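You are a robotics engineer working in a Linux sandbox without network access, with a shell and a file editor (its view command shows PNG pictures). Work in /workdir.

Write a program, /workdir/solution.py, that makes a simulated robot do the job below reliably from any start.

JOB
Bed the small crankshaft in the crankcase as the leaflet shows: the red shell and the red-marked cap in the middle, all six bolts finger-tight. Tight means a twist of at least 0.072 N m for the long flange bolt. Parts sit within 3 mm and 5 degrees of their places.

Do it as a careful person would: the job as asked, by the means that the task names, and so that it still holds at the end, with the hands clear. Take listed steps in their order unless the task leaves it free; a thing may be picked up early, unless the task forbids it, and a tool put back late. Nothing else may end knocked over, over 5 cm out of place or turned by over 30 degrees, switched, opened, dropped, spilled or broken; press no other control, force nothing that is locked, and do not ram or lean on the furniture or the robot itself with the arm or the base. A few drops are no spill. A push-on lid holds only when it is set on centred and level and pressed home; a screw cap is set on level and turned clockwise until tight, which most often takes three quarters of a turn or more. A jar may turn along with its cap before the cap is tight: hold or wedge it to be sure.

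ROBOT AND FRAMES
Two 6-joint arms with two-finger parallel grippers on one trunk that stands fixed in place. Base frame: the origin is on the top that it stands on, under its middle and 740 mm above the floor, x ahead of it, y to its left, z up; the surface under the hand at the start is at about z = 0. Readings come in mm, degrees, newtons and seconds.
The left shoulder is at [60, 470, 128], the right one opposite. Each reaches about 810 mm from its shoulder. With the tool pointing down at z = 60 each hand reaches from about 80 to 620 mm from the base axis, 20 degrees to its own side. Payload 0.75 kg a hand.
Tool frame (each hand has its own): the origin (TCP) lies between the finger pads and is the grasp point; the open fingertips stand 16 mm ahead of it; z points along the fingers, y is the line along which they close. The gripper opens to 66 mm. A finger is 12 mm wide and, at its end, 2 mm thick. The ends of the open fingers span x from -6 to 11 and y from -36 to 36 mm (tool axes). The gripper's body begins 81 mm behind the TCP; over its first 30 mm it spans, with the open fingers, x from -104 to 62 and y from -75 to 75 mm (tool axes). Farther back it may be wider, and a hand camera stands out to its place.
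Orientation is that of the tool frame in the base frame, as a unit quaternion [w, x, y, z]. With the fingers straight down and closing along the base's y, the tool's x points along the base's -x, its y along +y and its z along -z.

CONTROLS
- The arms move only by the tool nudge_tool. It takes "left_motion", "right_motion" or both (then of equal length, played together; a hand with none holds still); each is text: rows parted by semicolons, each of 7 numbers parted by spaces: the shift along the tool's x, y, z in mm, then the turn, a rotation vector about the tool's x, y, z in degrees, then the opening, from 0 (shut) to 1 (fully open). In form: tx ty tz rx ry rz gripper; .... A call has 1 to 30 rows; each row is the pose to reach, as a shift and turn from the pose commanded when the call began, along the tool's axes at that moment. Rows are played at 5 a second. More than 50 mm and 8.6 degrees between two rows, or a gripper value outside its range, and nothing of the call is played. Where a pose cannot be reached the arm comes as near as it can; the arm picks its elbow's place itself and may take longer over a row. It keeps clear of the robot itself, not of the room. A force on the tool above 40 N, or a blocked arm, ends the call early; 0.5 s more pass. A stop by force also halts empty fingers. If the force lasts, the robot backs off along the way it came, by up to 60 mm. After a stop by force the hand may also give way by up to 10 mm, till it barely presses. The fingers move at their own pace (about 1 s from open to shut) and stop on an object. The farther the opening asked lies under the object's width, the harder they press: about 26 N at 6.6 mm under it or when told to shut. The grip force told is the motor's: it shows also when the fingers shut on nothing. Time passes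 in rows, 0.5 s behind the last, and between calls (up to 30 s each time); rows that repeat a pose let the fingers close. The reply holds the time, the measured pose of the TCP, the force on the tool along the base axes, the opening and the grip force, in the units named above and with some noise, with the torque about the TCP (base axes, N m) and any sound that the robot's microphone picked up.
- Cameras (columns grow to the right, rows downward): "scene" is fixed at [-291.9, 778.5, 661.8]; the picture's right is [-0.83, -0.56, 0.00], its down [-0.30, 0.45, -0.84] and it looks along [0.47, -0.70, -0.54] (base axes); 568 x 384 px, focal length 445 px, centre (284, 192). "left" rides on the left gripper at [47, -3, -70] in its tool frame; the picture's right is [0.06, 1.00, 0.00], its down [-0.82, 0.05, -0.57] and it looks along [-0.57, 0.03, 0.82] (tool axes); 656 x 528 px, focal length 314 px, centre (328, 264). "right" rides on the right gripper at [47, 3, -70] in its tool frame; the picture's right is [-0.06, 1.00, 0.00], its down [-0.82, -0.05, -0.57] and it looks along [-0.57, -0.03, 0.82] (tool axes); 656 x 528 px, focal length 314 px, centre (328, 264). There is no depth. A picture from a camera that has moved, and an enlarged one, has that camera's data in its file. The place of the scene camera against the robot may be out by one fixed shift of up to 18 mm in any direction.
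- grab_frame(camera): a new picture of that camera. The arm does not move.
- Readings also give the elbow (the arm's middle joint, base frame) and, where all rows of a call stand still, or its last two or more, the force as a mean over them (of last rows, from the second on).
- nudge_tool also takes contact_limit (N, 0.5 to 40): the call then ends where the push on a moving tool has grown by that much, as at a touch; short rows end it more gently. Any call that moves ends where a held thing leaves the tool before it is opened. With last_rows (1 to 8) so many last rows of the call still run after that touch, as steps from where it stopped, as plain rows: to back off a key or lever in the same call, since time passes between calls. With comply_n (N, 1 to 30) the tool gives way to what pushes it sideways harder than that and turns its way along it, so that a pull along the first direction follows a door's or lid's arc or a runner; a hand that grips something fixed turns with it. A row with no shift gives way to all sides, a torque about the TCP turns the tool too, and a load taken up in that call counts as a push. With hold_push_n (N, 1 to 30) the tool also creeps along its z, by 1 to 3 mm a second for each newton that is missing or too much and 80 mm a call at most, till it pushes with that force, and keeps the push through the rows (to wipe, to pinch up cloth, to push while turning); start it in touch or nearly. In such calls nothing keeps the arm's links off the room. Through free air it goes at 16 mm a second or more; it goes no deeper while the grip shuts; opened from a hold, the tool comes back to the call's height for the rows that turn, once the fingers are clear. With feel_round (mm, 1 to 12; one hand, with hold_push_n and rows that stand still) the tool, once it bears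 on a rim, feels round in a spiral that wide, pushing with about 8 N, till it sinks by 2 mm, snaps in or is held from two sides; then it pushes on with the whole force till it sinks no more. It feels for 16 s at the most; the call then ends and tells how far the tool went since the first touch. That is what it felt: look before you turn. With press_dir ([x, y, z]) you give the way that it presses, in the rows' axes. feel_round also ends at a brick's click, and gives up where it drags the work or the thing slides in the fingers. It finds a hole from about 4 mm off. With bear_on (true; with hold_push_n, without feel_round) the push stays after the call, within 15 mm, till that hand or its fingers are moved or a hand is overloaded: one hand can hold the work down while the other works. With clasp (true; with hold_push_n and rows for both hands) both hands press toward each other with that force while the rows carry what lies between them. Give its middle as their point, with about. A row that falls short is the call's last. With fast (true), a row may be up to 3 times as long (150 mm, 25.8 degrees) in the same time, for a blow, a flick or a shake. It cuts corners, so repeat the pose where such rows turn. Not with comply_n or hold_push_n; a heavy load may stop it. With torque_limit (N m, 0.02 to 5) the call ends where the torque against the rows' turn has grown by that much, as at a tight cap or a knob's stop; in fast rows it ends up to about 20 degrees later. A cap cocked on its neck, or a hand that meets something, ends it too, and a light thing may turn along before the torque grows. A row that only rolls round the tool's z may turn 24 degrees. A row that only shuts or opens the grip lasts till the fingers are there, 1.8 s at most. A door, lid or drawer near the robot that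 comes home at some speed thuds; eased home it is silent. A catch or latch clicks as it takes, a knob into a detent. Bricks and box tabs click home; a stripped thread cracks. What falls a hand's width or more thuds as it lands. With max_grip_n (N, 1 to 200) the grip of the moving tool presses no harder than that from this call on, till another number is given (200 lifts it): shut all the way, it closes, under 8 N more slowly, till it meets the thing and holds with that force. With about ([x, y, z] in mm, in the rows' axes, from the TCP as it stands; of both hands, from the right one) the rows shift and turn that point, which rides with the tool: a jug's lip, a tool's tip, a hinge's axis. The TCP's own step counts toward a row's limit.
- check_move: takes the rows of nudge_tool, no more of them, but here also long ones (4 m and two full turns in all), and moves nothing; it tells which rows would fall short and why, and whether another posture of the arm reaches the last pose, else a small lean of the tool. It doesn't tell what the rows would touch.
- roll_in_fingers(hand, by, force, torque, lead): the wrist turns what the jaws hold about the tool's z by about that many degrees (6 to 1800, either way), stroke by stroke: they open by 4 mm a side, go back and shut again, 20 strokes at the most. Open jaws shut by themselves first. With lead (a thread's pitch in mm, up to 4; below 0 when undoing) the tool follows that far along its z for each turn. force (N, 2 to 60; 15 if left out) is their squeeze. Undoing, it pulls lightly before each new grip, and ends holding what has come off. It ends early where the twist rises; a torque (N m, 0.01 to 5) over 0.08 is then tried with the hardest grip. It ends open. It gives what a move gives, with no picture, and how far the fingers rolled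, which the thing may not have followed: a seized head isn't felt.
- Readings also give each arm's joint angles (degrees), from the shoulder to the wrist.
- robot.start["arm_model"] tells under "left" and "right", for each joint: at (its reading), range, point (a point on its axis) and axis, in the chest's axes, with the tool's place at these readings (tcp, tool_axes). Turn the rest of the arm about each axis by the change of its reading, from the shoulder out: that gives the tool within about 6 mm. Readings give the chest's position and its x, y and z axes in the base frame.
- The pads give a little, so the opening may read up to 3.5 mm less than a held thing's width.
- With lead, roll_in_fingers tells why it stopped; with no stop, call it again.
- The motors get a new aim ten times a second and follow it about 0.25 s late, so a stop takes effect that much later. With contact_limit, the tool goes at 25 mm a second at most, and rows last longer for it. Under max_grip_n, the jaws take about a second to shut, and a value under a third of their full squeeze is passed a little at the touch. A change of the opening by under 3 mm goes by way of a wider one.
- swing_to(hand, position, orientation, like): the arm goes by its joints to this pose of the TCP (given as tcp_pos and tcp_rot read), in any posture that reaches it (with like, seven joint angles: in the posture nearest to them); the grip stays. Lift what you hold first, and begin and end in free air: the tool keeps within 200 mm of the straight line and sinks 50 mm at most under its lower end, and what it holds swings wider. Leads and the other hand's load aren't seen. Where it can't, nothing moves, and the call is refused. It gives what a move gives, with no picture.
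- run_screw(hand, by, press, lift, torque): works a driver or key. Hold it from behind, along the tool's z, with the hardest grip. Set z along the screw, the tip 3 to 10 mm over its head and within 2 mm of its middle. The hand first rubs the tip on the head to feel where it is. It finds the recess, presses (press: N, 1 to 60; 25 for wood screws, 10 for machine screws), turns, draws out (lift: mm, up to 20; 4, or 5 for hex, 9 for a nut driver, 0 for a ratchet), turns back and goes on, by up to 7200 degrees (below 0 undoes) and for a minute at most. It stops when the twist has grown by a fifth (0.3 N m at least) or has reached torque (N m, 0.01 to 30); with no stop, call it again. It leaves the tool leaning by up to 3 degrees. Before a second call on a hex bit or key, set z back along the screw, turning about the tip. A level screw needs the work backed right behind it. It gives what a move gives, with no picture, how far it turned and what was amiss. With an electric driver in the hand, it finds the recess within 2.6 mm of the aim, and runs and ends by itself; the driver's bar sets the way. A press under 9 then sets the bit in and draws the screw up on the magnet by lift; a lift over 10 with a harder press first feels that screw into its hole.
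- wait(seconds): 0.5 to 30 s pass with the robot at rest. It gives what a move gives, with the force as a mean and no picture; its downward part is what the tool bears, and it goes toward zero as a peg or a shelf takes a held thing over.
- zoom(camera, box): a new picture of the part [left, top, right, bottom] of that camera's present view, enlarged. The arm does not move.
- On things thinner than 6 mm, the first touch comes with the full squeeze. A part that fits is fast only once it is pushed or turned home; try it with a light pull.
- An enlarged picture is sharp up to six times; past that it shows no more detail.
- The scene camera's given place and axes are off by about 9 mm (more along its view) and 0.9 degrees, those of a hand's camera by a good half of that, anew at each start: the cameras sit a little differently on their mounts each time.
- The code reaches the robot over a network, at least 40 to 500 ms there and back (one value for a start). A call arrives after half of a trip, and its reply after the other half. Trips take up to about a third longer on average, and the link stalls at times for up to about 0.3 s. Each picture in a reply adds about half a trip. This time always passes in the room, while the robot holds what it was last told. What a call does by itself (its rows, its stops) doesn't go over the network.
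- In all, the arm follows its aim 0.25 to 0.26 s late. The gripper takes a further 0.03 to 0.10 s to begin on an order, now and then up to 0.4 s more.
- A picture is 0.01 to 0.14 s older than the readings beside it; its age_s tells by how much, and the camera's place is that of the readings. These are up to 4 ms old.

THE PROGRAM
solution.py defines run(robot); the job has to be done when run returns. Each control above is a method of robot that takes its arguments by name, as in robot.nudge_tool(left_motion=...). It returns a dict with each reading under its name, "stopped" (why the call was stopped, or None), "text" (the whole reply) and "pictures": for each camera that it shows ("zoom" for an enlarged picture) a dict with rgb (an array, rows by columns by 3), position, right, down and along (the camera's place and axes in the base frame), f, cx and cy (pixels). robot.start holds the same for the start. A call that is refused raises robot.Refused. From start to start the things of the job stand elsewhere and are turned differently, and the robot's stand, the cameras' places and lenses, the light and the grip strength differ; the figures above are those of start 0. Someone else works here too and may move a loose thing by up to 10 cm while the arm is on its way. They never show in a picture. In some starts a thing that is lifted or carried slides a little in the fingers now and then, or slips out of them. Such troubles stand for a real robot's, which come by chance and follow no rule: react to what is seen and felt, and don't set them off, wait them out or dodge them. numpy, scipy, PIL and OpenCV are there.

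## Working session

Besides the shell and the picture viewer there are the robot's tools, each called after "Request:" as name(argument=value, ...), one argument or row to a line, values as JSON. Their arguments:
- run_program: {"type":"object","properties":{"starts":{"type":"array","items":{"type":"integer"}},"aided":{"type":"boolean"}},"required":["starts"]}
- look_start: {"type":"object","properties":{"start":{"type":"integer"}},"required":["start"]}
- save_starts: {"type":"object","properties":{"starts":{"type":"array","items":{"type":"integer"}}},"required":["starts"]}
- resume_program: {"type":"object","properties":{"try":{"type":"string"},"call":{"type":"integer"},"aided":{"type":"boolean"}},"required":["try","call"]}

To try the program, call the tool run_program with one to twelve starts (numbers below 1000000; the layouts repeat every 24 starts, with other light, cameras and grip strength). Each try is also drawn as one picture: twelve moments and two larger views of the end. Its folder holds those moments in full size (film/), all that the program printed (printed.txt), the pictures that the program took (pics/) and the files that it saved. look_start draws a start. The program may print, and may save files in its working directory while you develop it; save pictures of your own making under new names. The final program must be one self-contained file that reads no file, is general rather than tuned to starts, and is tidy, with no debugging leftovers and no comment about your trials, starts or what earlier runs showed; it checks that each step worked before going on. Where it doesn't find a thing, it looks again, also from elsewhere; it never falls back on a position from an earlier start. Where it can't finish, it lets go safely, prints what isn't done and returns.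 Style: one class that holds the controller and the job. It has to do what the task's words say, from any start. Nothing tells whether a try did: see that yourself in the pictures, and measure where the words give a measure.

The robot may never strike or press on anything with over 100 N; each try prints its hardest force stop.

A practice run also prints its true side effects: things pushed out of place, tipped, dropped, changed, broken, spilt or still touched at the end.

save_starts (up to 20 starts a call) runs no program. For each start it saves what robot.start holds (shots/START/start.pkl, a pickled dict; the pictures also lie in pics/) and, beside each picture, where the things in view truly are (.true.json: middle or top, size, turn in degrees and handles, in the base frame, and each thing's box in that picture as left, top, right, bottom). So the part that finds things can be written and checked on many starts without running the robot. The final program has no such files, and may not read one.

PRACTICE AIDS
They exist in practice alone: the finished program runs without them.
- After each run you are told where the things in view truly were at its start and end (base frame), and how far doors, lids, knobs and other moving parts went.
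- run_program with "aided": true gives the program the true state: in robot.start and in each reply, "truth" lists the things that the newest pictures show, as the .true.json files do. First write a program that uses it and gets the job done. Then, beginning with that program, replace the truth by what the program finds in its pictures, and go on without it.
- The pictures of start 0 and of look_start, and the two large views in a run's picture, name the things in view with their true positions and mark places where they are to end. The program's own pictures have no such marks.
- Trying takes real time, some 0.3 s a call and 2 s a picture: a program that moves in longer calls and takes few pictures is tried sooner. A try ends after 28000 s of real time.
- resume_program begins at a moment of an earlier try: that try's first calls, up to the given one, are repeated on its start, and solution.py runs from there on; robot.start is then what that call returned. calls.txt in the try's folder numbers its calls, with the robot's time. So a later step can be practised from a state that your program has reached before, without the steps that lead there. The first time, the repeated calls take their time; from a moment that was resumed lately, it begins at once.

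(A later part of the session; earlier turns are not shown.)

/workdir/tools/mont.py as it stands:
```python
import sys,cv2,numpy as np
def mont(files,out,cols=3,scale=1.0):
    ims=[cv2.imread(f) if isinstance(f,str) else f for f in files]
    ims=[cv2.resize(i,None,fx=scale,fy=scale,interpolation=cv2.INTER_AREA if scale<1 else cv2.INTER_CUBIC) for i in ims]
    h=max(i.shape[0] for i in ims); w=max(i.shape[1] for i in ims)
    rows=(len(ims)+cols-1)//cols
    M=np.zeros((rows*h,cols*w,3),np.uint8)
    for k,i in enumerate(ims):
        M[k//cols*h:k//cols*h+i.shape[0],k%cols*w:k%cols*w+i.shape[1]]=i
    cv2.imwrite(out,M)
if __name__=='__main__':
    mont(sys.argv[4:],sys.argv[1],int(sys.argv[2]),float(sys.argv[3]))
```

Request:
run_program(
  starts=[5],
  aided=true,
)

```text
start 5: the program ran to its end; ended at 2 s after 5 calls; force stops 0; side effects: none; picture: runs/004_start5/film.png
truly, at the start (base frame, mm): small crankshaft middle [277.0, 236.0, 42.0], turned -88.0 degrees; copper bearing shell middle [20.0, 250.0, 21.0], turned -84.0 degrees; narrow main cap middle [294.0, -289.0, 14.0], turned -81.0 degrees; red bearing shell middle [32.0, 146.0, 21.0], turned -84.0 degrees; wide main cap middle [298.0, -160.0, 14.0], turned -68.0 degrees; copper bearing shell middle [26.0, 198.0, 21.0], turned -84.0 degrees; narrow main cap middle [250.0, -364.0, 14.0], turned -79.0 degrees; long flange bolt middle [16.0, -206.0, 29.0], turned -115.0 degrees; long flange bolt middle [58.0, -226.0, 29.0], turned -115.0 degrees; long flange bolt middle [-3.0, -248.0, 29.0], turned -115.0 degrees; long flange bolt middle [38.0, -268.0, 29.0], turned -115.0 degrees; long flange bolt middle [-23.0, -289.0, 29.0], turned -115.0 degrees; long flange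 bolt middle [18.0, -309.0, 29.0], turned -115.0 degrees; leaflet middle [463.0, -107.0, 133.0], turned -91.0 degrees; crankshaft holder middle [277.0, 227.0, 19.0], turned -88.0 degrees; grey bench bin middle [590.0, 450.0, 38.0], turned -94.0 degrees
truly, at the end (base frame, mm): small crankshaft middle [277.0, 236.0, 42.0], turned -88.0 degrees; copper bearing shell middle [20.0, 250.0, 21.0], turned -84.0 degrees; narrow main cap middle [294.0, -289.0, 14.0], turned -81.0 degrees; red bearing shell middle [32.0, 146.0, 21.0], turned -84.0 degrees; wide main cap middle [298.0, -160.0, 14.0], turned -68.0 degrees; copper bearing shell middle [26.0, 198.0, 21.0], turned -84.0 degrees; narrow main cap middle [250.0, -364.0, 14.0], turned -79.0 degrees; long flange bolt middle [16.0, -206.0, 29.0], turned -115.0 degrees; long flange bolt middle [58.0, -226.0, 29.0], turned -115.0 degrees; long flange bolt middle [-3.0, -248.0, 29.0], turned -115.0 degrees; long flange bolt middle [38.0, -268.0, 29.0], turned -115.0 degrees; long flange bolt middle [-23.0, -289.0, 29.0], turned -115.0 degrees; long flange bolt middle [18.0, -309.0, 29.0], turned -115.0 degrees; leaflet middle [463.0, -107.0, 133.0], turned -91.0 degrees; crankshaft holder middle [277.0, 227.0, 19.0], turned -88.0 degrees; long bolt holder middle [17.0, -258.0, 15.0], turned -115.0 degrees
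 here)', 'left hand would fall short': 'row 2 (row 2: joint 5 at its end (1 is at the shoulder); short by 533.0 mm and 0.0 degrees; no clear posture reaches the last pose from here)', 'truth': [{'name': 'small crankshaft', 'centre': [277.0, 236.0, 42.0], 'size': [189.0, 62.0, 53.0], 'yaw': -88.0, 'tilt': 0, 'foot_top_z': [16.0, 68.0]}, {'name': 'copper bearing shell', 'centre': [20.0, 250.0, 21.0], 'size': [18.0, 34.0, 17.0], 'yaw': -84.0, 'tilt': 0, 'foot_top_z': [13.0, 30.0]}, {'name': 'narrow main cap', 'centre': [294.0, -289.0, 14.0], 'size': [17.0, 72.0, 28.0], 'yaw': -81.0, 'tilt': 0, 'foot_top_z': [0.0, 29.0]}, {'name': 'red bearing shell', 'centre': [32.0, 146.0, 21.0], 'size': [22.0, 34.0, 17.0], 'yaw': -84.0, 'tilt': 0, 'foot_top_z': [13.0, 30.0]}, {'name': 'wide main cap', 'centre': [298.0, -160.0, 14.0], 'size': [21.0, 72.0, 28.0], 'yaw': -68.0, 'tilt': 0, 'foot_top_z': [0.0, 29.0]}, {'name': 'copper bearing shell', 'centre': [26.0, 198.0, 21.0], 'size': [18.0, 34.0, 17.0], 'yaw': -84.0, 'tilt': 0, 'foot_top_z': [13.0, 30.0]}, {'name': 'narrow main cap', 'centre': [250.0, -364.0, 14.0], 'size': [17.0, 72.0, 28.0], 'yaw': -79.0, 'tilt': 0, 'foot_top_z': [0.0, 29.0]}, {'name': 'long flange bolt', 'centre': [16.0, -206.0, 29.0], 'size': [17.0, 17.0, 50.0], 'yaw': -115.0, 'tilt': 0, 'foot_top_z': [4.0, 55.0]}, {'name': 'long flange bolt', 'centre': [58.0, -226.0, 29.0], 'size': [17.0, 17.0, 50.0], 'yaw': -115.0, 'tilt': 0, 'foot_top_z': [4.0, 55.0]}, {'name': 'long flange bolt', 'centre': [-3.0, -248.0, 29.0], 'size': [17.0, 17.0, 50.0], 'yaw': -115.0, 'tilt': 0, 'foot_top_z': [4.0, 55.0]}, {'name': 'long flange bolt', 'centre': [38.0, -268.0, 29.0], 'size': [17.0, 17.0, 50.0], 'yaw': -115.0, 'tilt': 0, 'foot_top_z': [4.0, 55.0]}, {'name': 'long flange bolt', 'centre':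 [-23.0, -289.0, 29.0], 'size': [17.0, 17.0, 50.0], 'yaw': -115.0, 'tilt': 0, 'foot_top_z': [4.0, 55.0]}, {'name': 'long flange bolt', 'centre': [18.0, -309.0, 29.0], 'size': [17.0, 17.0, 50.0], 'yaw': -115.0, 'tilt': 0, 'foot_top_z': [4.0, 55.0]}, {'name': 'leaflet', 'centre': [463.0, -107.0, 133.0], 'size': [420.0, 193.0, 265.0], 'yaw': -91.0, 'tilt': 0, 'foot_top_z': [0.0, 265.0]}, {'name': 'crankshaft holder', 'centre': [277.0, 227.0, 19.0], 'size': [170.0, 72.0, 37.0], 'yaw': -88.0, 'tilt': 0, 'foot_top_z': [0.0, 37.0]}, {'name': 'long bolt holder', 'centre': [17.0, -258.0, 15.0], 'size': [132.0, 84.0, 30.0], 'yaw': -115.0, 'tilt': 0, 'foot_top_z': [0.0, 30.0]}], 'pictures': {}}
```

```bash
cd /workdir; ls -R runs/004_start5; cut -c1-600 runs/004_start5/printed.txt; cat runs/004_start5/calls.txt
```

```text
runs/004_start5:
calls.txt
film
film.png
pics
printed.txt
solution.py

runs/004_start5/film:
00_0s.png
01_0s.png
02_0s.png
03_0s.png
04_0s.png
05_0s.png
06_2s.png
07_2s.png
08_2s.png
09_2s.png
10_2s.png
11_2s.png

runs/004_start5/pics:
000_left.json
000_left.png
000_right.json
000_right.png
000_scene.json
000_scene.png
001_zoom.json
001_zoom.png
002_zoom.json
002_zoom.png
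003_zoom.json
003_zoom.png
['Refused', 'start']
[{'name': 'small crankshaft', 'centre': [277.0, 236.0, 42.0], 'size': [189.0, 62.0, 53.0], 'yaw': -88.0, 'tilt': 0, 'foot_top_z': [16.0, 68.0]}, {'name': 'copper bearing shell', 'centre': [20.0, 250.0, 21.0], 'size': [18.0, 34.0, 17.0], 'yaw': -84.0, 'tilt': 0, 'foot_top_z': [13.0, 30.0]}, {'name': 'narrow main cap', 'centre': [294.0, -289.0, 14.0], 'size': [17.0, 72.0, 28.0], 'yaw': -81.0, 'tilt': 0, 'foot_top_z': [0.0, 29.0]}, {'name': 'red bearing shell', 'centre': [32.0, 146.0, 21.0], 'size': [22.0, 34.0, 17.0], 'yaw': -84.0, 'tilt': 0, 'foot_top_z': [13.0, 30.0]}, {'name': 'wide main cap'
4.73 times; it has an f, cx and cy of its own dict_keys(['zoom']) {'position': array([-408.6, -377. ,  890.8]), 'right': array([ 0.5469, -0.8372,  0.    ]), 'down': array([-0.6584, -0.43  , -0.6177]), 'along': array([ 0.5172,  0.3378, -0.7864]), 'f': 2087.8, 'cx': -596.4, 'cy': 793.1, 'age_s': 0.083} (384, 568, 3) 0.5075507164001465
2.13 times; it has an f, cx and cy of its own dict_keys(['zoom'])
3.49 times; it has an f, cx and cy of its own dict_keys(['zoom'])
t: 1.9
left_tcp_pos: [298.0, 469.3, 331.1]
left_tcp_rot: [-0.012, 0.004, 1.0, 0.001]
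left_ft_force: [-6.3, -0.6, -7.2]
left_wrist_torque: [0.08, -0.06, 0.01]
left_finger_gap: 66.0
left_grip_force: 0.0
left_joint angles: [0.2, -18.8, 0.0, 89.4, -0.1, 110.8, -0.3]
left_elbow: [18.1, 471.7, 430.9]
right_tcp_pos: [280.6, -311.5, 336.4]
right_tcp_rot: [-0.006, 0.0, 1.0, -0.005]
right_ft_force: [2.3, 1.6, 2.8]
right_wrist_torque: [0.0, 0.08, 0.04]
right_finger_gap: 66.2
right_grip_force: 0.0
right_joint angles: [35.7, -12.6, 0.0, 82.6, 0.0, 110.9, 35.7]
right_elbow: [52.0, -473.7, 432.9]
left joints allow a turn about the tool's z of: [170.0, -170.0]
chest position: [0.1, 0.1, 127.9]
chest axes: [[1.0, 0.0, 0.0], [0.0, 1.0, 0.0], [0.0, 0.0, 1.0]] dict_keys([]) 0.5551755428314209
{'stopped': None, 'text': 'left hand would fall short: row 2 (row 2: joint 5 at its end (1 is at the shoulder); short by 533.0 mm and 0.0 degrees; no clear posture reaches the last pose from here)', 'left hand would fall short': 'row 2 (row 2: joint 5 at its end (1 is at the shoulder); short by 533.0 mm and 0.0 degrees; no clear posture reaches the last pose from here)', 'truth': [{'name': 'small crankshaft', 'centre': [277.0, 236.0, 42.0], 'size': [189.0, 62.0, 53.0], 'yaw': -88.0, 'tilt': 0, 'foot_top_z': [16.0, 68.0]}, {'name': 'copper bearing shell', 'centre': [20.0, 250.0, 21.0], 'size': 
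1 0.2 s zoom
2 0.5 s zoom
3 0.9 s zoom
4 1.9 s nudge_tool
5 2.2 s check_move
```

```bash
cd /workdir; python3 tools/mont.py view/m1.png 2 1.5 runs/004_start5/pics/00{2,3}_zoom.png
```

```text
(no output)
```

View /workdir/view/m1.png

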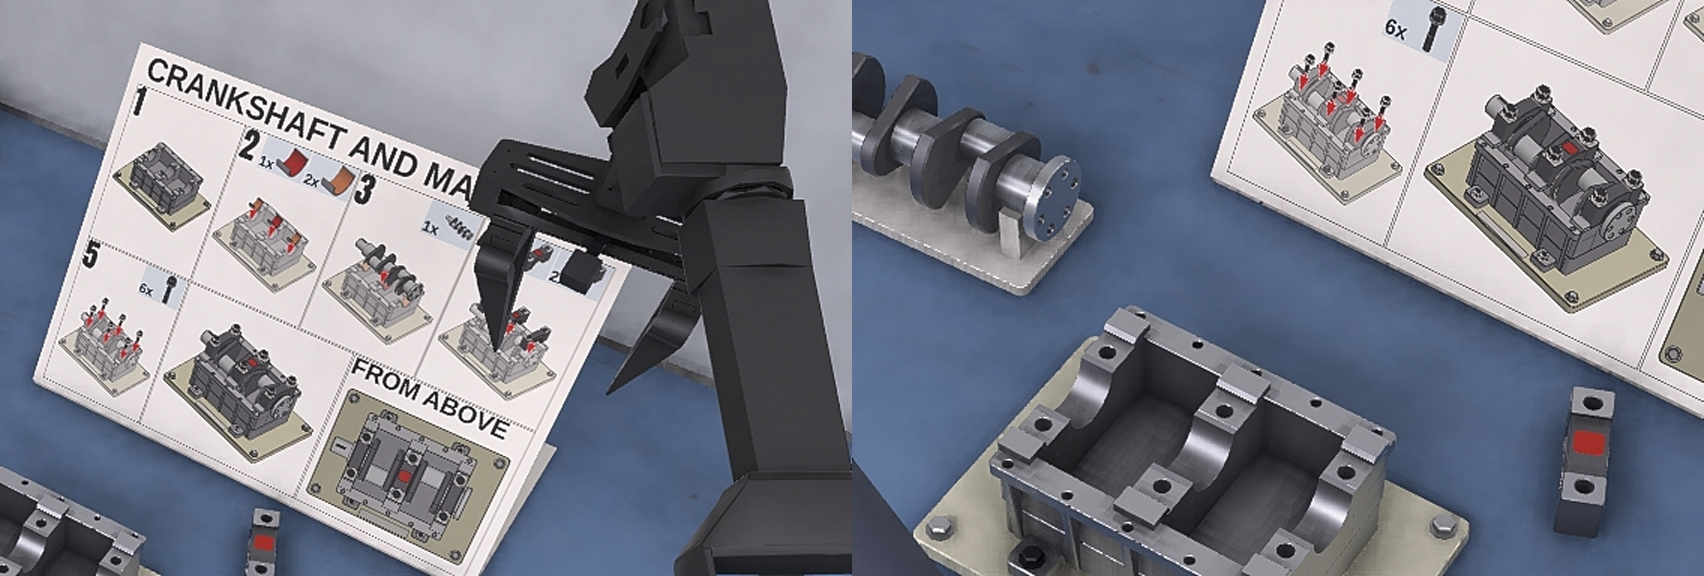

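View /workdir/runs/004_start5/film.png

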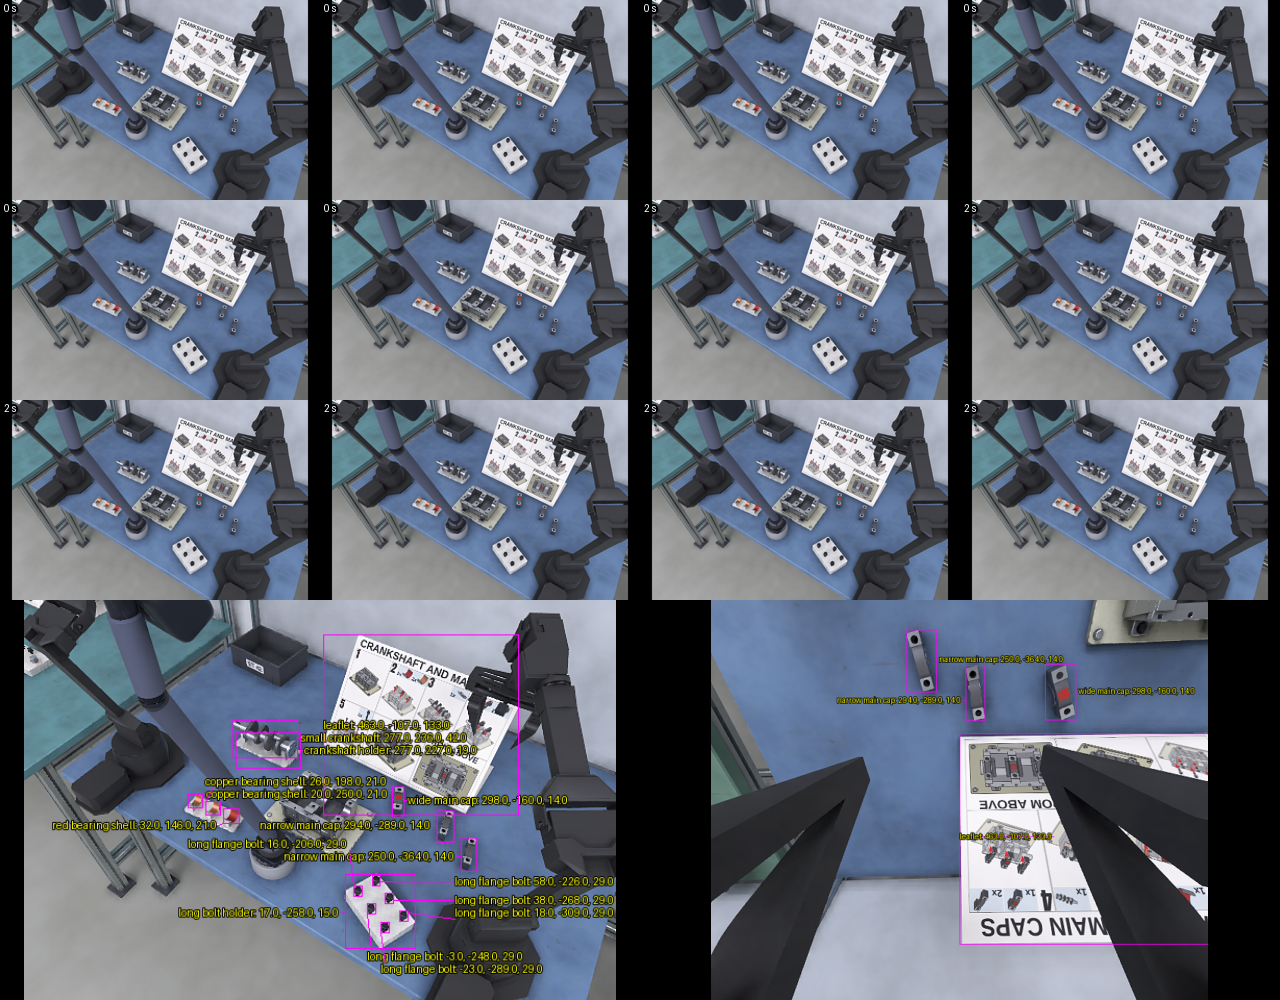

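```bash
cd /workdir; cat > tools/geo.py <<'E'
import json,numpy as np,cv2
from scipy.spatial.transform import Rotation as Rot
def load(p):
    c=json.load(open(p[:-4]+'.json')); c={k:np.array(v) if isinstance(v,list) else v for k,v in c.items()}
    c['rgb']=cv2.imread(p)[:,:,::-1].copy(); return c
def axes(c): return np.stack([c['right'],c['down'],c['along']],1)
def ray(c,u,v): return axes(c)@np.array([(u-c['cx'])/c['f'],(v-c['cy'])/c['f'],1])
def onz(c,u,v,z):
    d=ray(c,u,v); return c['position']+d*(z-c['position'][2])/d[2]
def proj(c,P):
    q=(np.atleast_2d(P)-c['position'])@axes(c); return q[:,:2]/q[:,2:]*c['f']+[c['cx'],c['cy']]
E
python3 - <<'E'
import sys; sys.path.insert(0,'tools')
from geo import *
c=load('runs/004_start5/pics/003_zoom.png')
for u,v in [(1107,352),(1043,424),(1224,411),(1161,486),(1346,472),(1285,550)]:
    print(onz(c,(u-852)/1.5,v/1.5,65))
# FK at zero
import pickle
d=pickle.load(open('shots/0/start.pkl','rb'))
for h in ['left','right']:
    m=d['arm_model'][h]
    P=np.array(m['point']);A=np.array(m['axis']);q=np.array(m['at']);t=np.array(m['tcp']);R=np.array(m['tool_axes']).T
    for j in range(7):
        if np.linalg.norm(A[j])<.5: continue
        r=Rot.from_rotvec(-np.radians(q[j])*A[j]/np.linalg.norm(A[j])).as_matrix()
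        P[j+1:]=(P[j+1:]-P[j])@r.T+P[j]; A[j+1:]=A[j+1:]@r.T; t=r@(t-P[j])+P[j]; R=r@R
    print(h,np.round(P,1),np.round(A,2),t,np.round(R,2))
E
```

```text
[164.00401612  46.03763212  65.        ]
[111.95909128  45.96300847  65.        ]
[163.94468309 -19.51190479  65.        ]
[111.76644618 -19.31460007  65.        ]
[164.14147411 -84.92447756  65.        ]
[112.1042886  -84.70938094  65.        ]
left [[ 60.  470.  -48. ]
 [ 60.  470.    0. ]
 [ 60.  470.    0. ]
 [119.5 470.  300. ]
 [119.5 470.  500.1]
 [119.5 470.  600. ]
 [119.5 470.  704.7]] [[ 0.  0. -1.]
 [-0.  1.  0.]
 [ 0.  0.  0.]
 [-0.  1.  0.]
 [ 0.  0. -1.]
 [-0.  1. -0.]
 [ 0. -0. -1.]] [119.37725338 470.02596028 799.75681989] [[ 1.  0. -0.]
 [-0.  1.  0.]
 [ 0. -0.  1.]]
right [[  60.  -470.   -48. ]
 [  60.  -470.    -0. ]
 [  60.  -470.    -0. ]
 [ 119.5 -470.   300.1]
 [ 119.6 -470.   500.1]
 [ 119.6 -470.   600.1]
 [ 119.5 -470.   704.9]] [[ 0.  0.  1.]
 [-0.  1.  0.]
 [ 0.  0.  0.]
 [-0.  1.  0.]
 [ 0. -0.  1.]
 [-0.  1.  0.]
 [-0. -0.  1.]] [ 119.49706866 -469.98029931  799.87478539] [[ 1. -0. -0.]
 [ 0.  1. -0.]
 [ 0.  0.  1.]]
```

```bash
cd /workdir; cat > tools/dev.py <<'E'
import numpy as np, pickle, time
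from scipy.spatial.transform import Rotation as Rot
def quat(q): return Rot.from_quat([q[1],q[2],q[3],q[0]]).as_matrix()
def rv(v): return Rot.from_rotvec(np.radians(v)).as_matrix()
def logr(R): return np.degrees(Rot.from_matrix(R).as_rotvec())
DOWN=np.diag([-1.,1,-1])
def down(yaw,pitch=0): return rv([0,0,yaw])@DOWN@rv([0,pitch,0])
class Dev:
    def __init__(s,robot):
        s.robot=robot; s.r=robot.start; s.grip={'left':1.,'right':1.}; s.log=[]; s.n=0
        s.cmd={h:s.pose(h) for h in s.grip}
    def pose(s,h): return np.array(s.r[h+'_tcp_pos']),quat(s.r[h+'_tcp_rot'])
    def call(s,name,**k):
        r=getattr(s.robot,name)(**k); s.n+=1
        if 'left_tcp_pos' in r: s.r=r
        s.log.append((name,k,{a:b for a,b in r.items() if a!='pictures'},{h:(c[0].copy(),c[1].copy()) for h,c in s.cmd.items()}))
        return r
    def save(s): pickle.dump(s.log,open('log.pkl','wb'))
    def send(s,h,p,R,grip=None,step=30,turn=7,hold=0,**k):
        if grip is not None: s.grip[h]=grip
        p0,R0=s.cmd[h]; d=R0.T@(p-p0); w=logr(R0.T@R)
        n=int(max(1,np.ceil(np.linalg.norm(d)/step),np.ceil(np.linalg.norm(w)/turn)))
        if n+hold>30:
            s.send(h,p0+R0@d/2,R0@rv(w/2),step=step,turn=turn,**k); return s.send(h,p,R,step=step,turn=turn,hold=hold,**k)
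        rows=[np.r_[d*min(i,n)/n,w*min(i,n)/n,s.grip[h]] for i in range(1,n+1+hold)]
        s.cmd[h]=(np.array(p,float),R)
        r=s.call('nudge_tool',**{h+'_motion':'; '.join(' '.join('%.3f'%x for x in row) for row in rows)},**k)
        if r['stopped']: print('STOP',r['stopped'])
        return r
    def err(s,h,p,R):
        q,Q=s.pose(h); return p-q,logr(R@Q.T)
    def go(s,h,p,R,it=0,verbose=True,**k):
        p=np.array(p,float); s.send(h,p,R,**k)
        for i in range(it+1):
            e,w=s.err(h,p,R)
            if verbose: print(s.n,h,'t=%.1f'%s.r['t'],p.round(1),'err',e.round(1),w.round(2),'F',s.r[h+'_ft_force'],'q',s.r[h+'_joint angles'])
            if i<it: s.send(h,s.cmd[h][0]+e,rv(w)@s.cmd[h][1])
    def grab(s,h):
        r=s.call('grab_frame',camera=h); print(s.n,'grab',h); return r['pictures'][h]
    def zoom(s,h,box):
        r=s.call('zoom',camera=h,box=[int(x) for x in box]); print(s.n,'zoom',h,box); return r['pictures']['zoom']
    def zoom_at(s,h,c,P,half):
        q=(np.array(P)-c['position'])@np.stack([c['right'],c['down'],c['along']],1); u,v=q[:2]/q[2]*c['f']+[c['cx'],c['cy']]
        H,W=c['rgb'].shape[:2]; a=half*c['f']/q[2]; b=a*H/W
        u=np.clip(u,a,W-a); v=np.clip(v,b,H-b)
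        return s.zoom(h,[u-a,v-b,u+a,v+b])
E
cat > solution.py <<'E'
import sys; sys.path.insert(0,'/workdir/tools')
from dev import *
def run(robot):
    d=Dev(robot)
    c=robot.start['pictures']['scene']
    h='left'
    d.go(h,[200,300,250],down(-45),it=3)
    d.go(h,[250,240,170],down(0),it=2); p=d.grab(h); d.zoom_at(h,p,[277,236,42],110)
    d.go(h,[300,240,170],down(0,35),it=0); p=d.grab(h); d.zoom_at(h,p,[277,236,42],110)
    d.go(h,[180,240,120],down(0,-10),it=0); p=d.grab(h); d.zoom_at(h,p,[277,236,42],110)
    d.go(h,[40,200,120],down(0),it=2); p=d.grab(h); d.zoom_at(h,p,[26,198,21],90)
    d.go(h,[30,250,100],down(-84),it=2); p=d.grab(h); d.zoom_at(h,p,[26,198,21],60)
    d.go(h,[140,200,170],down(-45))
    d.go(h,[150,-20,170],down(0),it=2); p=d.grab(h); d.zoom_at(h,p,[138,-20,65],110); d.zoom_at('scene',c,[138,-20,230],200)
    d.go(h,[138,30,170],down(-90),it=2); p=d.grab(h); d.zoom_at(h,p,[138,-20,65],110); d.zoom_at('scene',c,[138,30,230],200)
    d.go(h,[200,300,250],down(-45))
    h='right'
    d.go(h,[250,-200,250],down(0))
    d.go(h,[280,-160,100],down(0),it=2); p=d.grab(h); d.zoom_at(h,p,[298,-160,14],60)
    d.go(h,[140,-260,150],down(45))
    d.go(h,[17,-280,130],down(65),it=2); p=d.grab(h); d.zoom_at(h,p,[17,-258,40],70)
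    d.go(h,[138,-120,170],down(90),it=2); p=d.grab(h); d.zoom_at(h,p,[138,-20,65],110)
    d.save()
E
```

```text
(no output)
```

Request:
run_program(
  starts=[5],
)

```text
start 5: the program ran to its end; ended at 60 s after 56 calls; force stops 0; side effects: none; picture: runs/005_start5/film.png
truly, at the start (base frame, mm): small crankshaft middle [277.0, 236.0, 42.0], turned -88.0 degrees; copper bearing shell middle [20.0, 250.0, 21.0], turned -84.0 degrees; narrow main cap middle [294.0, -289.0, 14.0], turned -81.0 degrees; red bearing shell middle [32.0, 146.0, 21.0], turned -84.0 degrees; wide main cap middle [298.0, -160.0, 14.0], turned -68.0 degrees; copper bearing shell middle [26.0, 198.0, 21.0], turned -84.0 degrees; narrow main cap middle [250.0, -364.0, 14.0], turned -79.0 degrees; long flange bolt middle [16.0, -206.0, 29.0], turned -115.0 degrees; long flange bolt middle [58.0, -226.0, 29.0], turned -115.0 degrees; long flange bolt middle [-3.0, -248.0, 29.0], turned -115.0 degrees; long flange bolt middle [38.0, -268.0, 29.0], turned -115.0 degrees; long flange bolt middle [-23.0, -289.0, 29.0], turned -115.0 degrees; long flange bolt middle [18.0, -309.0, 29.0], turned -115.0 degrees; leaflet middle [463.0, -107.0, 133.0], turned -91.0 degrees; crankshaft holder middle [277.0, 227.0, 19.0], turned -88.0 degrees; grey bench bin middle [590.0, 450.0, 38.0], turned -94.0 degrees
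truly, at the end (base frame, mm): small crankshaft middle [277.0, 236.0, 42.0], turned -88.0 degrees; copper bearing shell middle [20.0, 250.0, 21.0], turned -84.0 degrees; narrow main cap middle [294.0, -289.0, 14.0], turned -81.0 degrees; red bearing shell middle [32.0, 146.0, 21.0], turned -84.0 degrees; wide main cap middle [298.0, -160.0, 14.0], turned -68.0 degrees; copper bearing shell middle [26.0, 198.0, 21.0], turned -84.0 degrees; narrow main cap middle [250.0, -364.0, 14.0], turned -79.0 degrees; long flange bolt middle [16.0, -206.0, 29.0], turned -115.0 degrees; long flange bolt middle [58.0, -226.0, 29.0], turned -115.0 degrees; long flange bolt middle [-3.0, -248.0, 29.0], turned -115.0 degrees; long flange bolt middle [38.0, -268.0, 29.0], turned -115.0 degrees; long flange bolt middle [-23.0, -289.0, 29.0], turned -115.0 degrees; long flange bolt middle [18.0, -309.0, 29.0], turned -115.0 degrees; long bolt holder middle [17.0, -258.0, 15.0], turned -115.0 degrees; crankshaft holder middle [277.0, 227.0, 19.0], turned -88.0 degrees; shell holder middle [26.0, 198.0, 12.0], turned -84.0 degrees
0.08  0.16] F [1.4, -11.9, 2.3] q [79.9, 17.7, 0.0, 77.2, 0.0, 85.2, -10.3]
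36 grab left
37 zoom left [np.float64(149.81961713636392), np.float64(90.96962766448229), np.float64(496.70612398322373), np.float64(370.1709624436622)]
38 zoom scene [np.float64(170.5123744503369), np.float64(69.06855041629771), np.float64(358.2466086583063), np.float64(195.98746931746015)]
39 left t=42.0 [200. 300. 250.] err [-1.1  2.   0.4] [-0.53  0.22  0.18] F [2.3, -4.7, 4.5] q [51.1, -25.5, 0.0, 110.8, -0.5, 95.1, 5.8]
40 right t=43.7 [ 250. -200.  250.] err [-0.6 -0.7 -3.7] [0.   0.23 0.  ] F [1.3, 0.5, 2.4] q [55.0, -5.4, 0.0, 91.4, -0.2, 93.9, 54.9]
41 right t=45.6 [ 280. -160.  100.] err [-2.2 -2.4 -2.9] [ 0.11  0.34 -0.23] F [-0.7, 2.2, 3.4] q [54.7, 8.8, 0.0, 103.3, -0.3, 67.8, 54.6]
42 right t=46.6 [ 280. -160.  100.] err [0.5 0.3 3.7] [ 0.23  0.   -0.11] F [3.8, 5.1, 1.2] q [54.7, 8.9, 0.0, 104.5, -0.1, 66.8, 54.6]
43 right t=47.5 [ 280. -160.  100.] err [1.7 2.5 4.5] [ 0.8  -0.34 -0.11] F [0.0, -0.5, -2.7] q [54.7, 8.9, 0.0, 104.7, -0.1, 67.3, 54.6]
44 grab right
45 zoom right [np.float64(223.24647335943607), np.float64(109.97132103807519), np.float64(453.16332192684206), np.float64(295.02634549476784)]
46 right t=50.4 [ 140. -260.  150.] err [-2.5 -1.3  0.4] [0.04 0.51 0.59] F [2.8, 5.9, 2.3] q [69.1, -23.1, 0.0, 128.1, -0.5, 74.9, 24.7]
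47 right t=52.1 [  17. -280.  130.] err [-3.4  0.2 -0.4] [0.18 0.79 0.16] F [-0.1, 5.2, 2.7] q [102.6, -28.5, 0.0, 136.0, -0.8, 73.0, 38.0]
48 right t=53.0 [  17. -280.  130.] err [ 0.5 -0.1  0.2] [-0.12  0.19  0.  ] F [-1.9, 2.7, 3.3] q [103.1, -28.5, 0.0, 136.1, -0.2, 72.4, 38.1]
49 right t=54.0 [  17. -280.  130.] err [0.8 0.1 0.3] [-0.06  0.1   0.  ] F [-1.8, 3.3, 3.0] q [103.1, -28.5, 0.0, 136.1, -0.1, 72.4, 38.1]
50 grab right
51 zoom right [np.float64(216.90729809002767), np.float64(91.7375927427578), np.float64(475.0362344024139), np.float64(299.4999073356541)]
52 right t=56.8 [ 138. -120.  170.] err [0.8 3.2 2. ] [0.57 0.57 0.16] F [-2.5, -7.5, -2.1] q [77.9, 0.7, 0.0, 100.8, -0.8, 79.1, -11.8]
53 right t=57.7 [ 138. -120.  170.] err [-0.2 -1.  -0.5] [ 0.32  0.16 -0.32] F [-2.6, -7.7, -3.5] q [77.6, 1.2, 0.0, 99.7, -0.3, 79.4, -12.7]
54 right t=58.7 [ 138. -120.  170.] err [-0.2 -3.6 -0.5] [-0.41  0.24 -0.16] F [0.6, 6.3, 2.7] q [77.6, 1.2, 0.0, 99.7, -0.1, 78.7, -12.7]
55 grab right
56 zoom right [np.float64(183.5219895674827), np.float64(162.8413665722909), np.float64(487.66125062292724), np.float64(407.63638156813647)]
```

```bash
cd /workdir; ls runs/005_start5 runs/005_start5/pics | tr '\n' ' '; grep err runs/005_start5/printed.txt | head -22; python3 tools/mont.py view/m1.png 3 1 $(ls runs/005_start5/pics/*zoom.png | head -6)
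```

```text
runs/005_start5: calls.txt film film.png log.pkl pics printed.txt solution.py  runs/005_start5/pics: 000_left.json 000_left.png 000_right.json 000_right.png 000_scene.json 000_scene.png 009_left.json 009_left.png 010_zoom.json 010_zoom.png 013_left.json 013_left.png 014_zoom.json 014_zoom.png 016_left.json 016_left.png 017_zoom.json 017_zoom.png 022_left.json 022_left.png 023_zoom.json 023_zoom.png 028_left.json 028_left.png 029_zoom.json 029_zoom.png 035_left.json 035_left.png 036_zoom.json 036_zoom.png 037_zoom.json 037_zoom.png 042_left.json 042_left.png 043_zoom.json 043_zoom.png 044_zoom.json 044_zoom.png 052_right.json 052_right.png 053_zoom.json 053_zoom.png 059_right.json 059_right.png 060_zoom.json 060_zoom.png 065_right.json 065_right.png 066_zoom.json 066_zoom.png 1 left t=2.4 [200. 300. 250.] err [-0.9  0.8 -1.4] [-0.1   0.66 -0.33] F [0.8, -0.2, 3.9] q [51.1, -26.1, 0.0, 110.8, -0.7, 95.0, 6.2]
2 left t=3.3 [200. 300. 250.] err [ 0.5  1.1 -0.6] [-0.12  0.3   0.18] F [-0.4, -2.0, 2.3] q [51.1, -26.1, 0.0, 111.0, -0.3, 95.0, 5.8]
3 left t=4.3 [200. 300. 250.] err [-0.6 -0.2  0.3] [0.   0.   0.18] F [-0.1, -1.8, 2.6] q [50.3, -26.1, 0.0, 111.1, 0.0, 95.0, 5.1]
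4 left t=5.2 [200. 300. 250.] err [-0.3 -0.5  0.7] [-0.19 -0.17  0.18] F [0.1, -2.3, 3.4] q [50.3, -26.1, 0.0, 111.2, 0.1, 95.1, 5.1]
5 left t=7.5 [250. 240. 170.] err [-0.3 -2.5  1.1] [-0.92  0.23  0.34] F [-3.0, 3.9, -1.3] q [50.6, -10.2, 0.0, 112.8, -0.7, 78.0, 50.2]
6 left t=8.6 [250. 240. 170.] err [0.5 0.  1.8] [-0.34 -0.11  0.23] F [-2.9, 1.9, -2.0] q [50.5, -10.1, 0.0, 112.7, 0.0, 77.6, 50.3]
7 left t=9.5 [250. 240. 170.] err [0.1 0.8 1.6] [-0.11  0.    0.  ] F [0.4, -0.2, -2.9] q [50.5, -10.0, 0.0, 112.7, 0.0, 77.5, 50.5]
10 left t=11.9 [300. 240. 170.] err [ 1.2 -1.5  3.4] [-1.05  0.45  0.09] F [-7.5, 4.6, -2.3] q [33.3, 14.1, 0.0, 90.1, 18.1, 105.5, 33.8]
13 left t=14.8 [180. 240. 120.] err [-1.  -0.4  1.6] [-1.02 -0.02 -0.2 ] F [2.4, -6.9, 1.7] q [69.6, -16.3, 0.0, 129.4, -10.8, 64.9, 74.1]
16 left t=17.2 [ 40. 200. 120.] err [-4.1 -6.   4.6] [-1.15  1.26  0.23] F [2.7, 6.2, -2.5] q [94.4, -12.5, 0.0, 125.8, -1.3, 67.8, 94.6]
17 left t=18.2 [ 40. 200. 120.] err [ 1.2 -0.5  1.2] [-0.23  0.   -0.34] F [0.5, 6.7, -0.9] q [94.5, -12.3, 0.0, 124.9, 0.1, 67.6, 94.8]
18 left t=19.1 [ 40. 200. 120.] err [1.3 0.5 0.5] [-0.11 -0.11  0.23] F [-0.5, 6.4, -3.5] q [94.4, -12.3, 0.0, 124.8, 0.2, 67.6, 94.1]
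21 left t=23.0 [ 30. 250. 100.] err [-2.8 -0.1  2.9] [-0.77  0.85 -0.49] F [-0.7, -8.0, 1.0] q [97.6, -19.4, 0.0, 135.9, -0.7, 64.4, 14.3]
22 left t=23.9 [ 30. 250. 100.] err [-0.9 -0.4  0.6] [-0.02  0.32 -0.  ] F [-0.3, -6.8, 0.7] q [97.8, -20.2, 0.0, 136.1, -0.3, 64.3, 13.9]
23 left t=24.8 [ 30. 250. 100.] err [ 0.  -0.5  0.6] [-0.16 -0.01  0.09] F [-0.9, -5.7, -0.9] q [97.8, -20.3, 0.0, 136.2, 0.0, 64.3, 13.6]
26 left t=27.5 [140. 200. 170.] err [ 2.  -5.1  5.6] [-1.21  0.38  0.69] F [-1.6, 6.2, -3.7] q [74.1, -13.4, 0.0, 116.8, -0.7, 77.8, 28.5]
27 left t=29.9 [150. -20. 170.] err [-3.6 -3.8  9. ] [-1.26  0.57 -0.11] F [-1.3, 13.6, -4.4] q [79.4, 29.4, 0.0, 60.5, -0.7, 91.2, 79.5]
28 left t=30.9 [150. -20. 170.] err [-1.1  1.   0.3] [-0.23  0.23 -0.23] F [-1.7, 13.3, -4.4] q [79.6, 29.7, 0.0, 58.3, -0.2, 92.2, 79.7]
29 left t=31.8 [150. -20. 170.] err [-0.1  2.3  0.1] [ 0.11  0.   -0.11] F [0.8, -3.5, 1.2] q [79.6, 29.7, 0.0, 58.3, 0.0, 91.9, 79.7]
33 left t=36.3 [138.  30. 170.] err [-4.4  0.8 12.7] [-1.78  0.65 -0.65] F [2.8, -12.4, 2.7] q [79.9, 19.5, 0.0, 76.9, -1.0, 85.3, -9.4]
34 left t=37.2 [138.  30. 170.] err [-0.4 -0.1  0. ] [-0.16 -0.    0.16] F [3.0, -12.2, 2.3] q [79.9, 17.8, 0.0, 77.1, 0.0, 85.3, -10.3]
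35 left t=38.1 [138.  30. 170.] err [-0.2 -0.1 -0.3] [-0.08 -0.08  0.16] F [1.4, -11.9, 2.3] q [79.9, 17.7, 0.0, 77.2, 0.0, 85.2, -10.3]
```

View /workdir/view/m1.png

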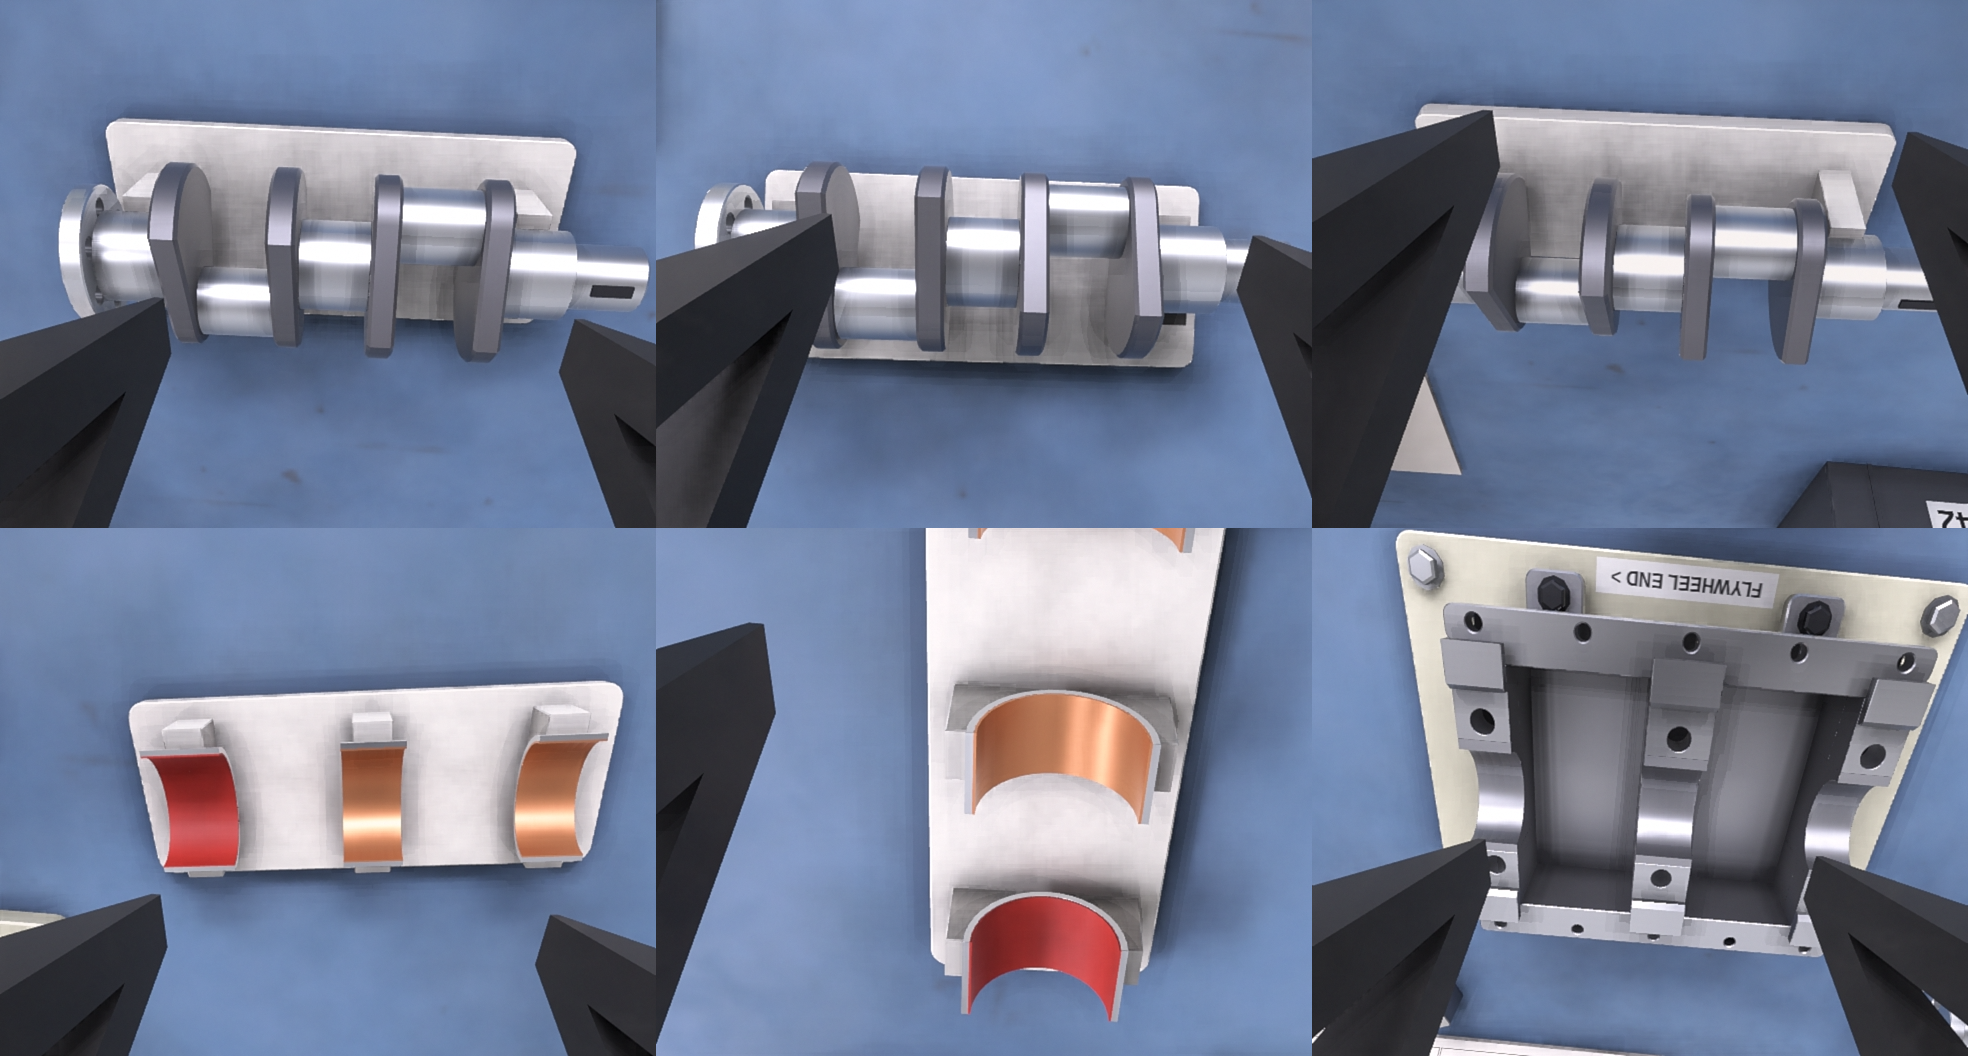

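```bash
cd /workdir; python3 tools/mont.py view/m1.png 3 1 $(ls runs/005_start5/pics/*zoom.png | tail -6)
```

```text
(no output)
```

View /workdir/view/m1.png

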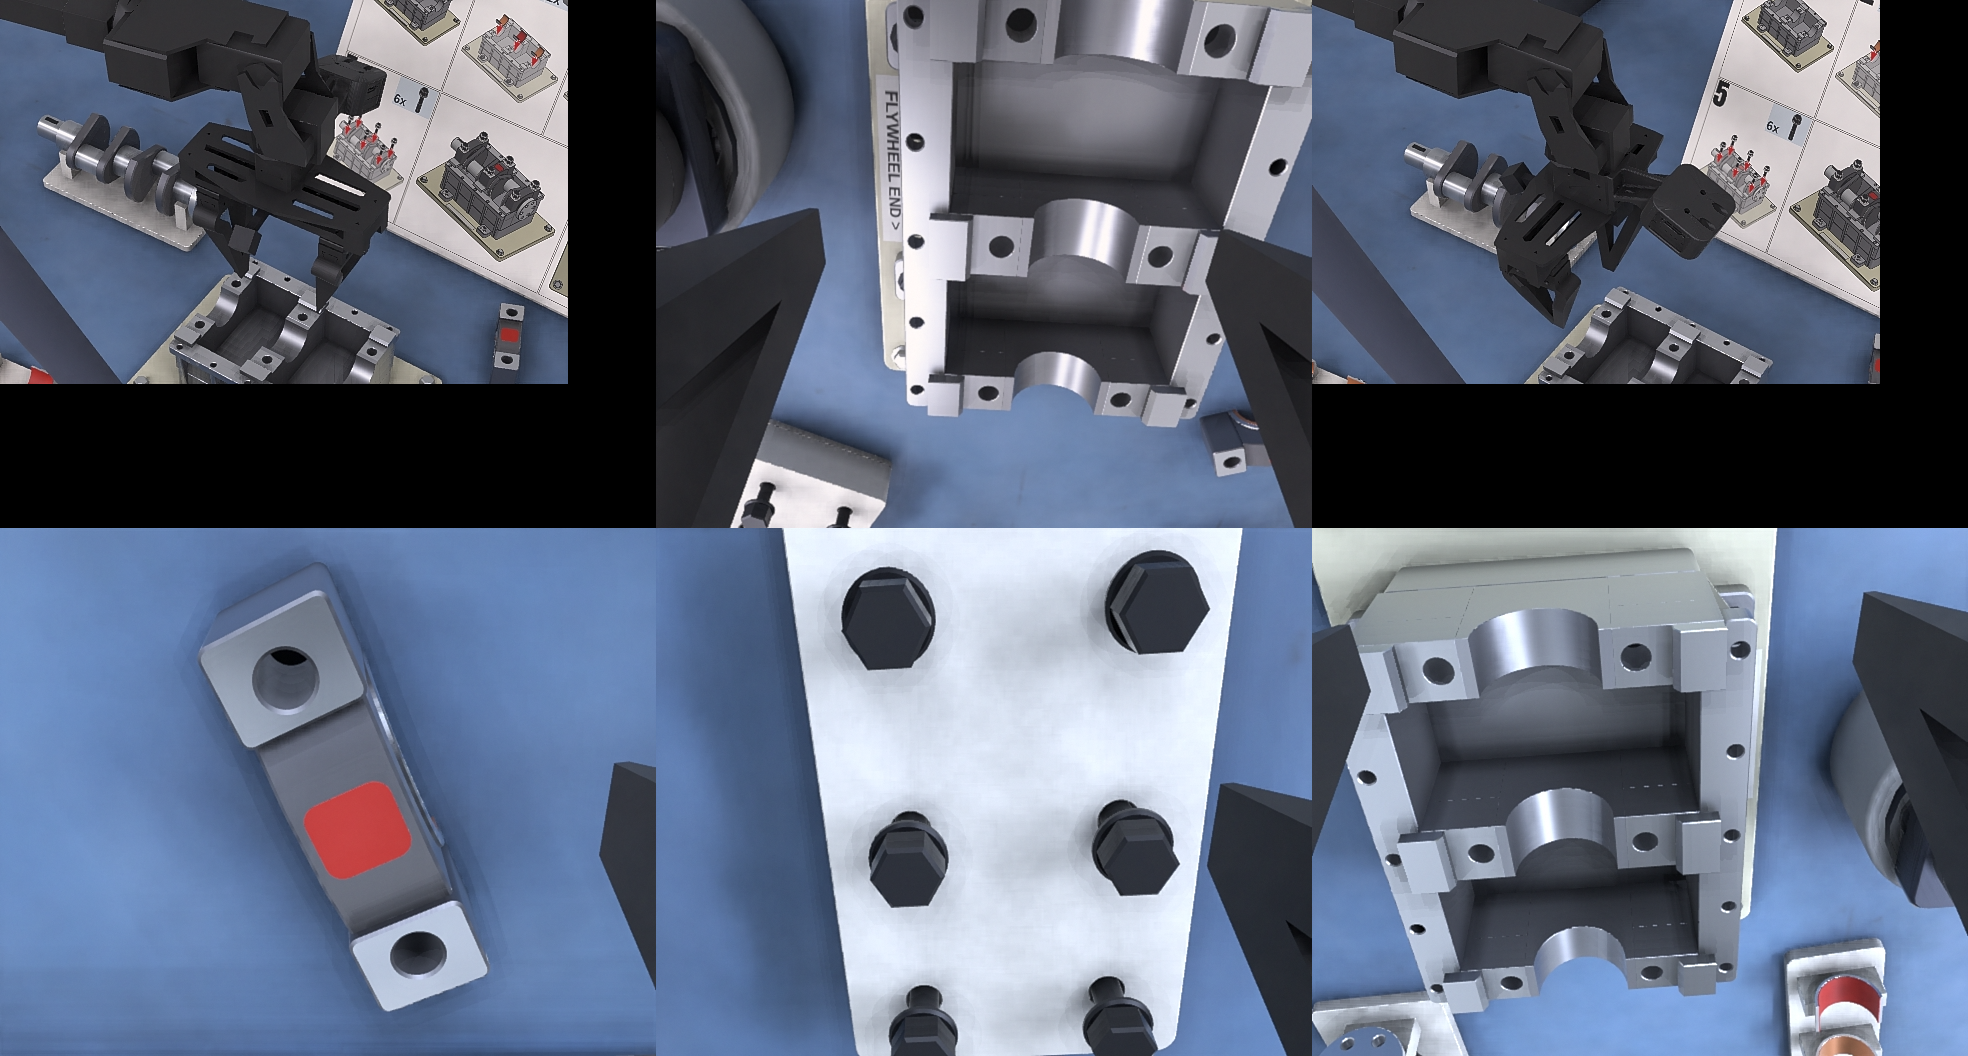

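```bash
cd /workdir; cat >> tools/dev.py <<'E'
    def view(s,h,P,az,elev,dist,half,off=35,grab=True,it=0):
        R=down(az,-(90-elev-off)); P=np.array(P,float)
        d=np.array([np.cos(np.radians(az))*np.cos(np.radians(elev)),np.sin(np.radians(az))*np.cos(np.radians(elev)),-np.sin(np.radians(elev))])
        p=P-d*dist-R@[47,0,-70]
        q,Q=s.cmd[h]
        s.go(h,[q[0],q[1],max(q[2],160)],Q,verbose=False)
        s.go(h,[p[0],p[1],max(p[2],160)],R,verbose=False)
        s.go(h,p,R,it=it); c=s.grab(h); s.zoom_at(h,c,P,half); return c
E
cat > solution.py <<'E'
import sys; sys.path.insert(0,'/workdir/tools')
from dev import *
def run(robot):
    d=Dev(robot)
    h='left'
    d.go(h,[200,300,250],down(-45))
    d.go('right',[200,-300,250],down(45))
    # start 7: crank (226,350) yaw -65 ; shells red (33,209) yaw -83
    d.view(h,[226,350,42],25,25,230,110)
    d.view(h,[226,350,42],-65,35,230,70)
    d.view(h,[226,350,42],25,80,230,110,off=10)
    d.view(h,[27,255,20],-83,30,170,40)
    d.view(h,[27,255,20],7,40,190,80)
    d.view(h,[140,60,65],-90,20,200,70)
    d.view(h,[140,10,65],-90,50,200,80)
    d.view(h,[140,10,65],-90,85,220,110,off=10)
    d.view(h,[140,10,65],0,85,220,110,off=10)
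    d.go(h,[200,300,250],down(-45))
    h='right'
    d.view(h,[242,-173,14],52,25,170,50)
    d.view(h,[242,-173,14],52,85,150,50,off=10)
    d.view(h,[242,-173,14],-38,45,170,50)
    d.view(h,[155,-191,14],117,30,170,50)
    d.view(h,[21,-245,35],90,25,190,60)
    d.view(h,[21,-245,35],75,85,190,80,off=10)
    d.view(h,[140,-40,65],90,20,200,70)
    d.view(h,[140,10,65],90,85,220,110,off=10)
    d.go(h,[200,-200,250],down(45))
    for g in (0.6,0.3,0.0):
        d.send(h,*d.cmd[h],grip=g,hold=4); print(d.r['right_finger_gap']); d.grab(h)
    d.save()
E
```

```text
(no output)
```

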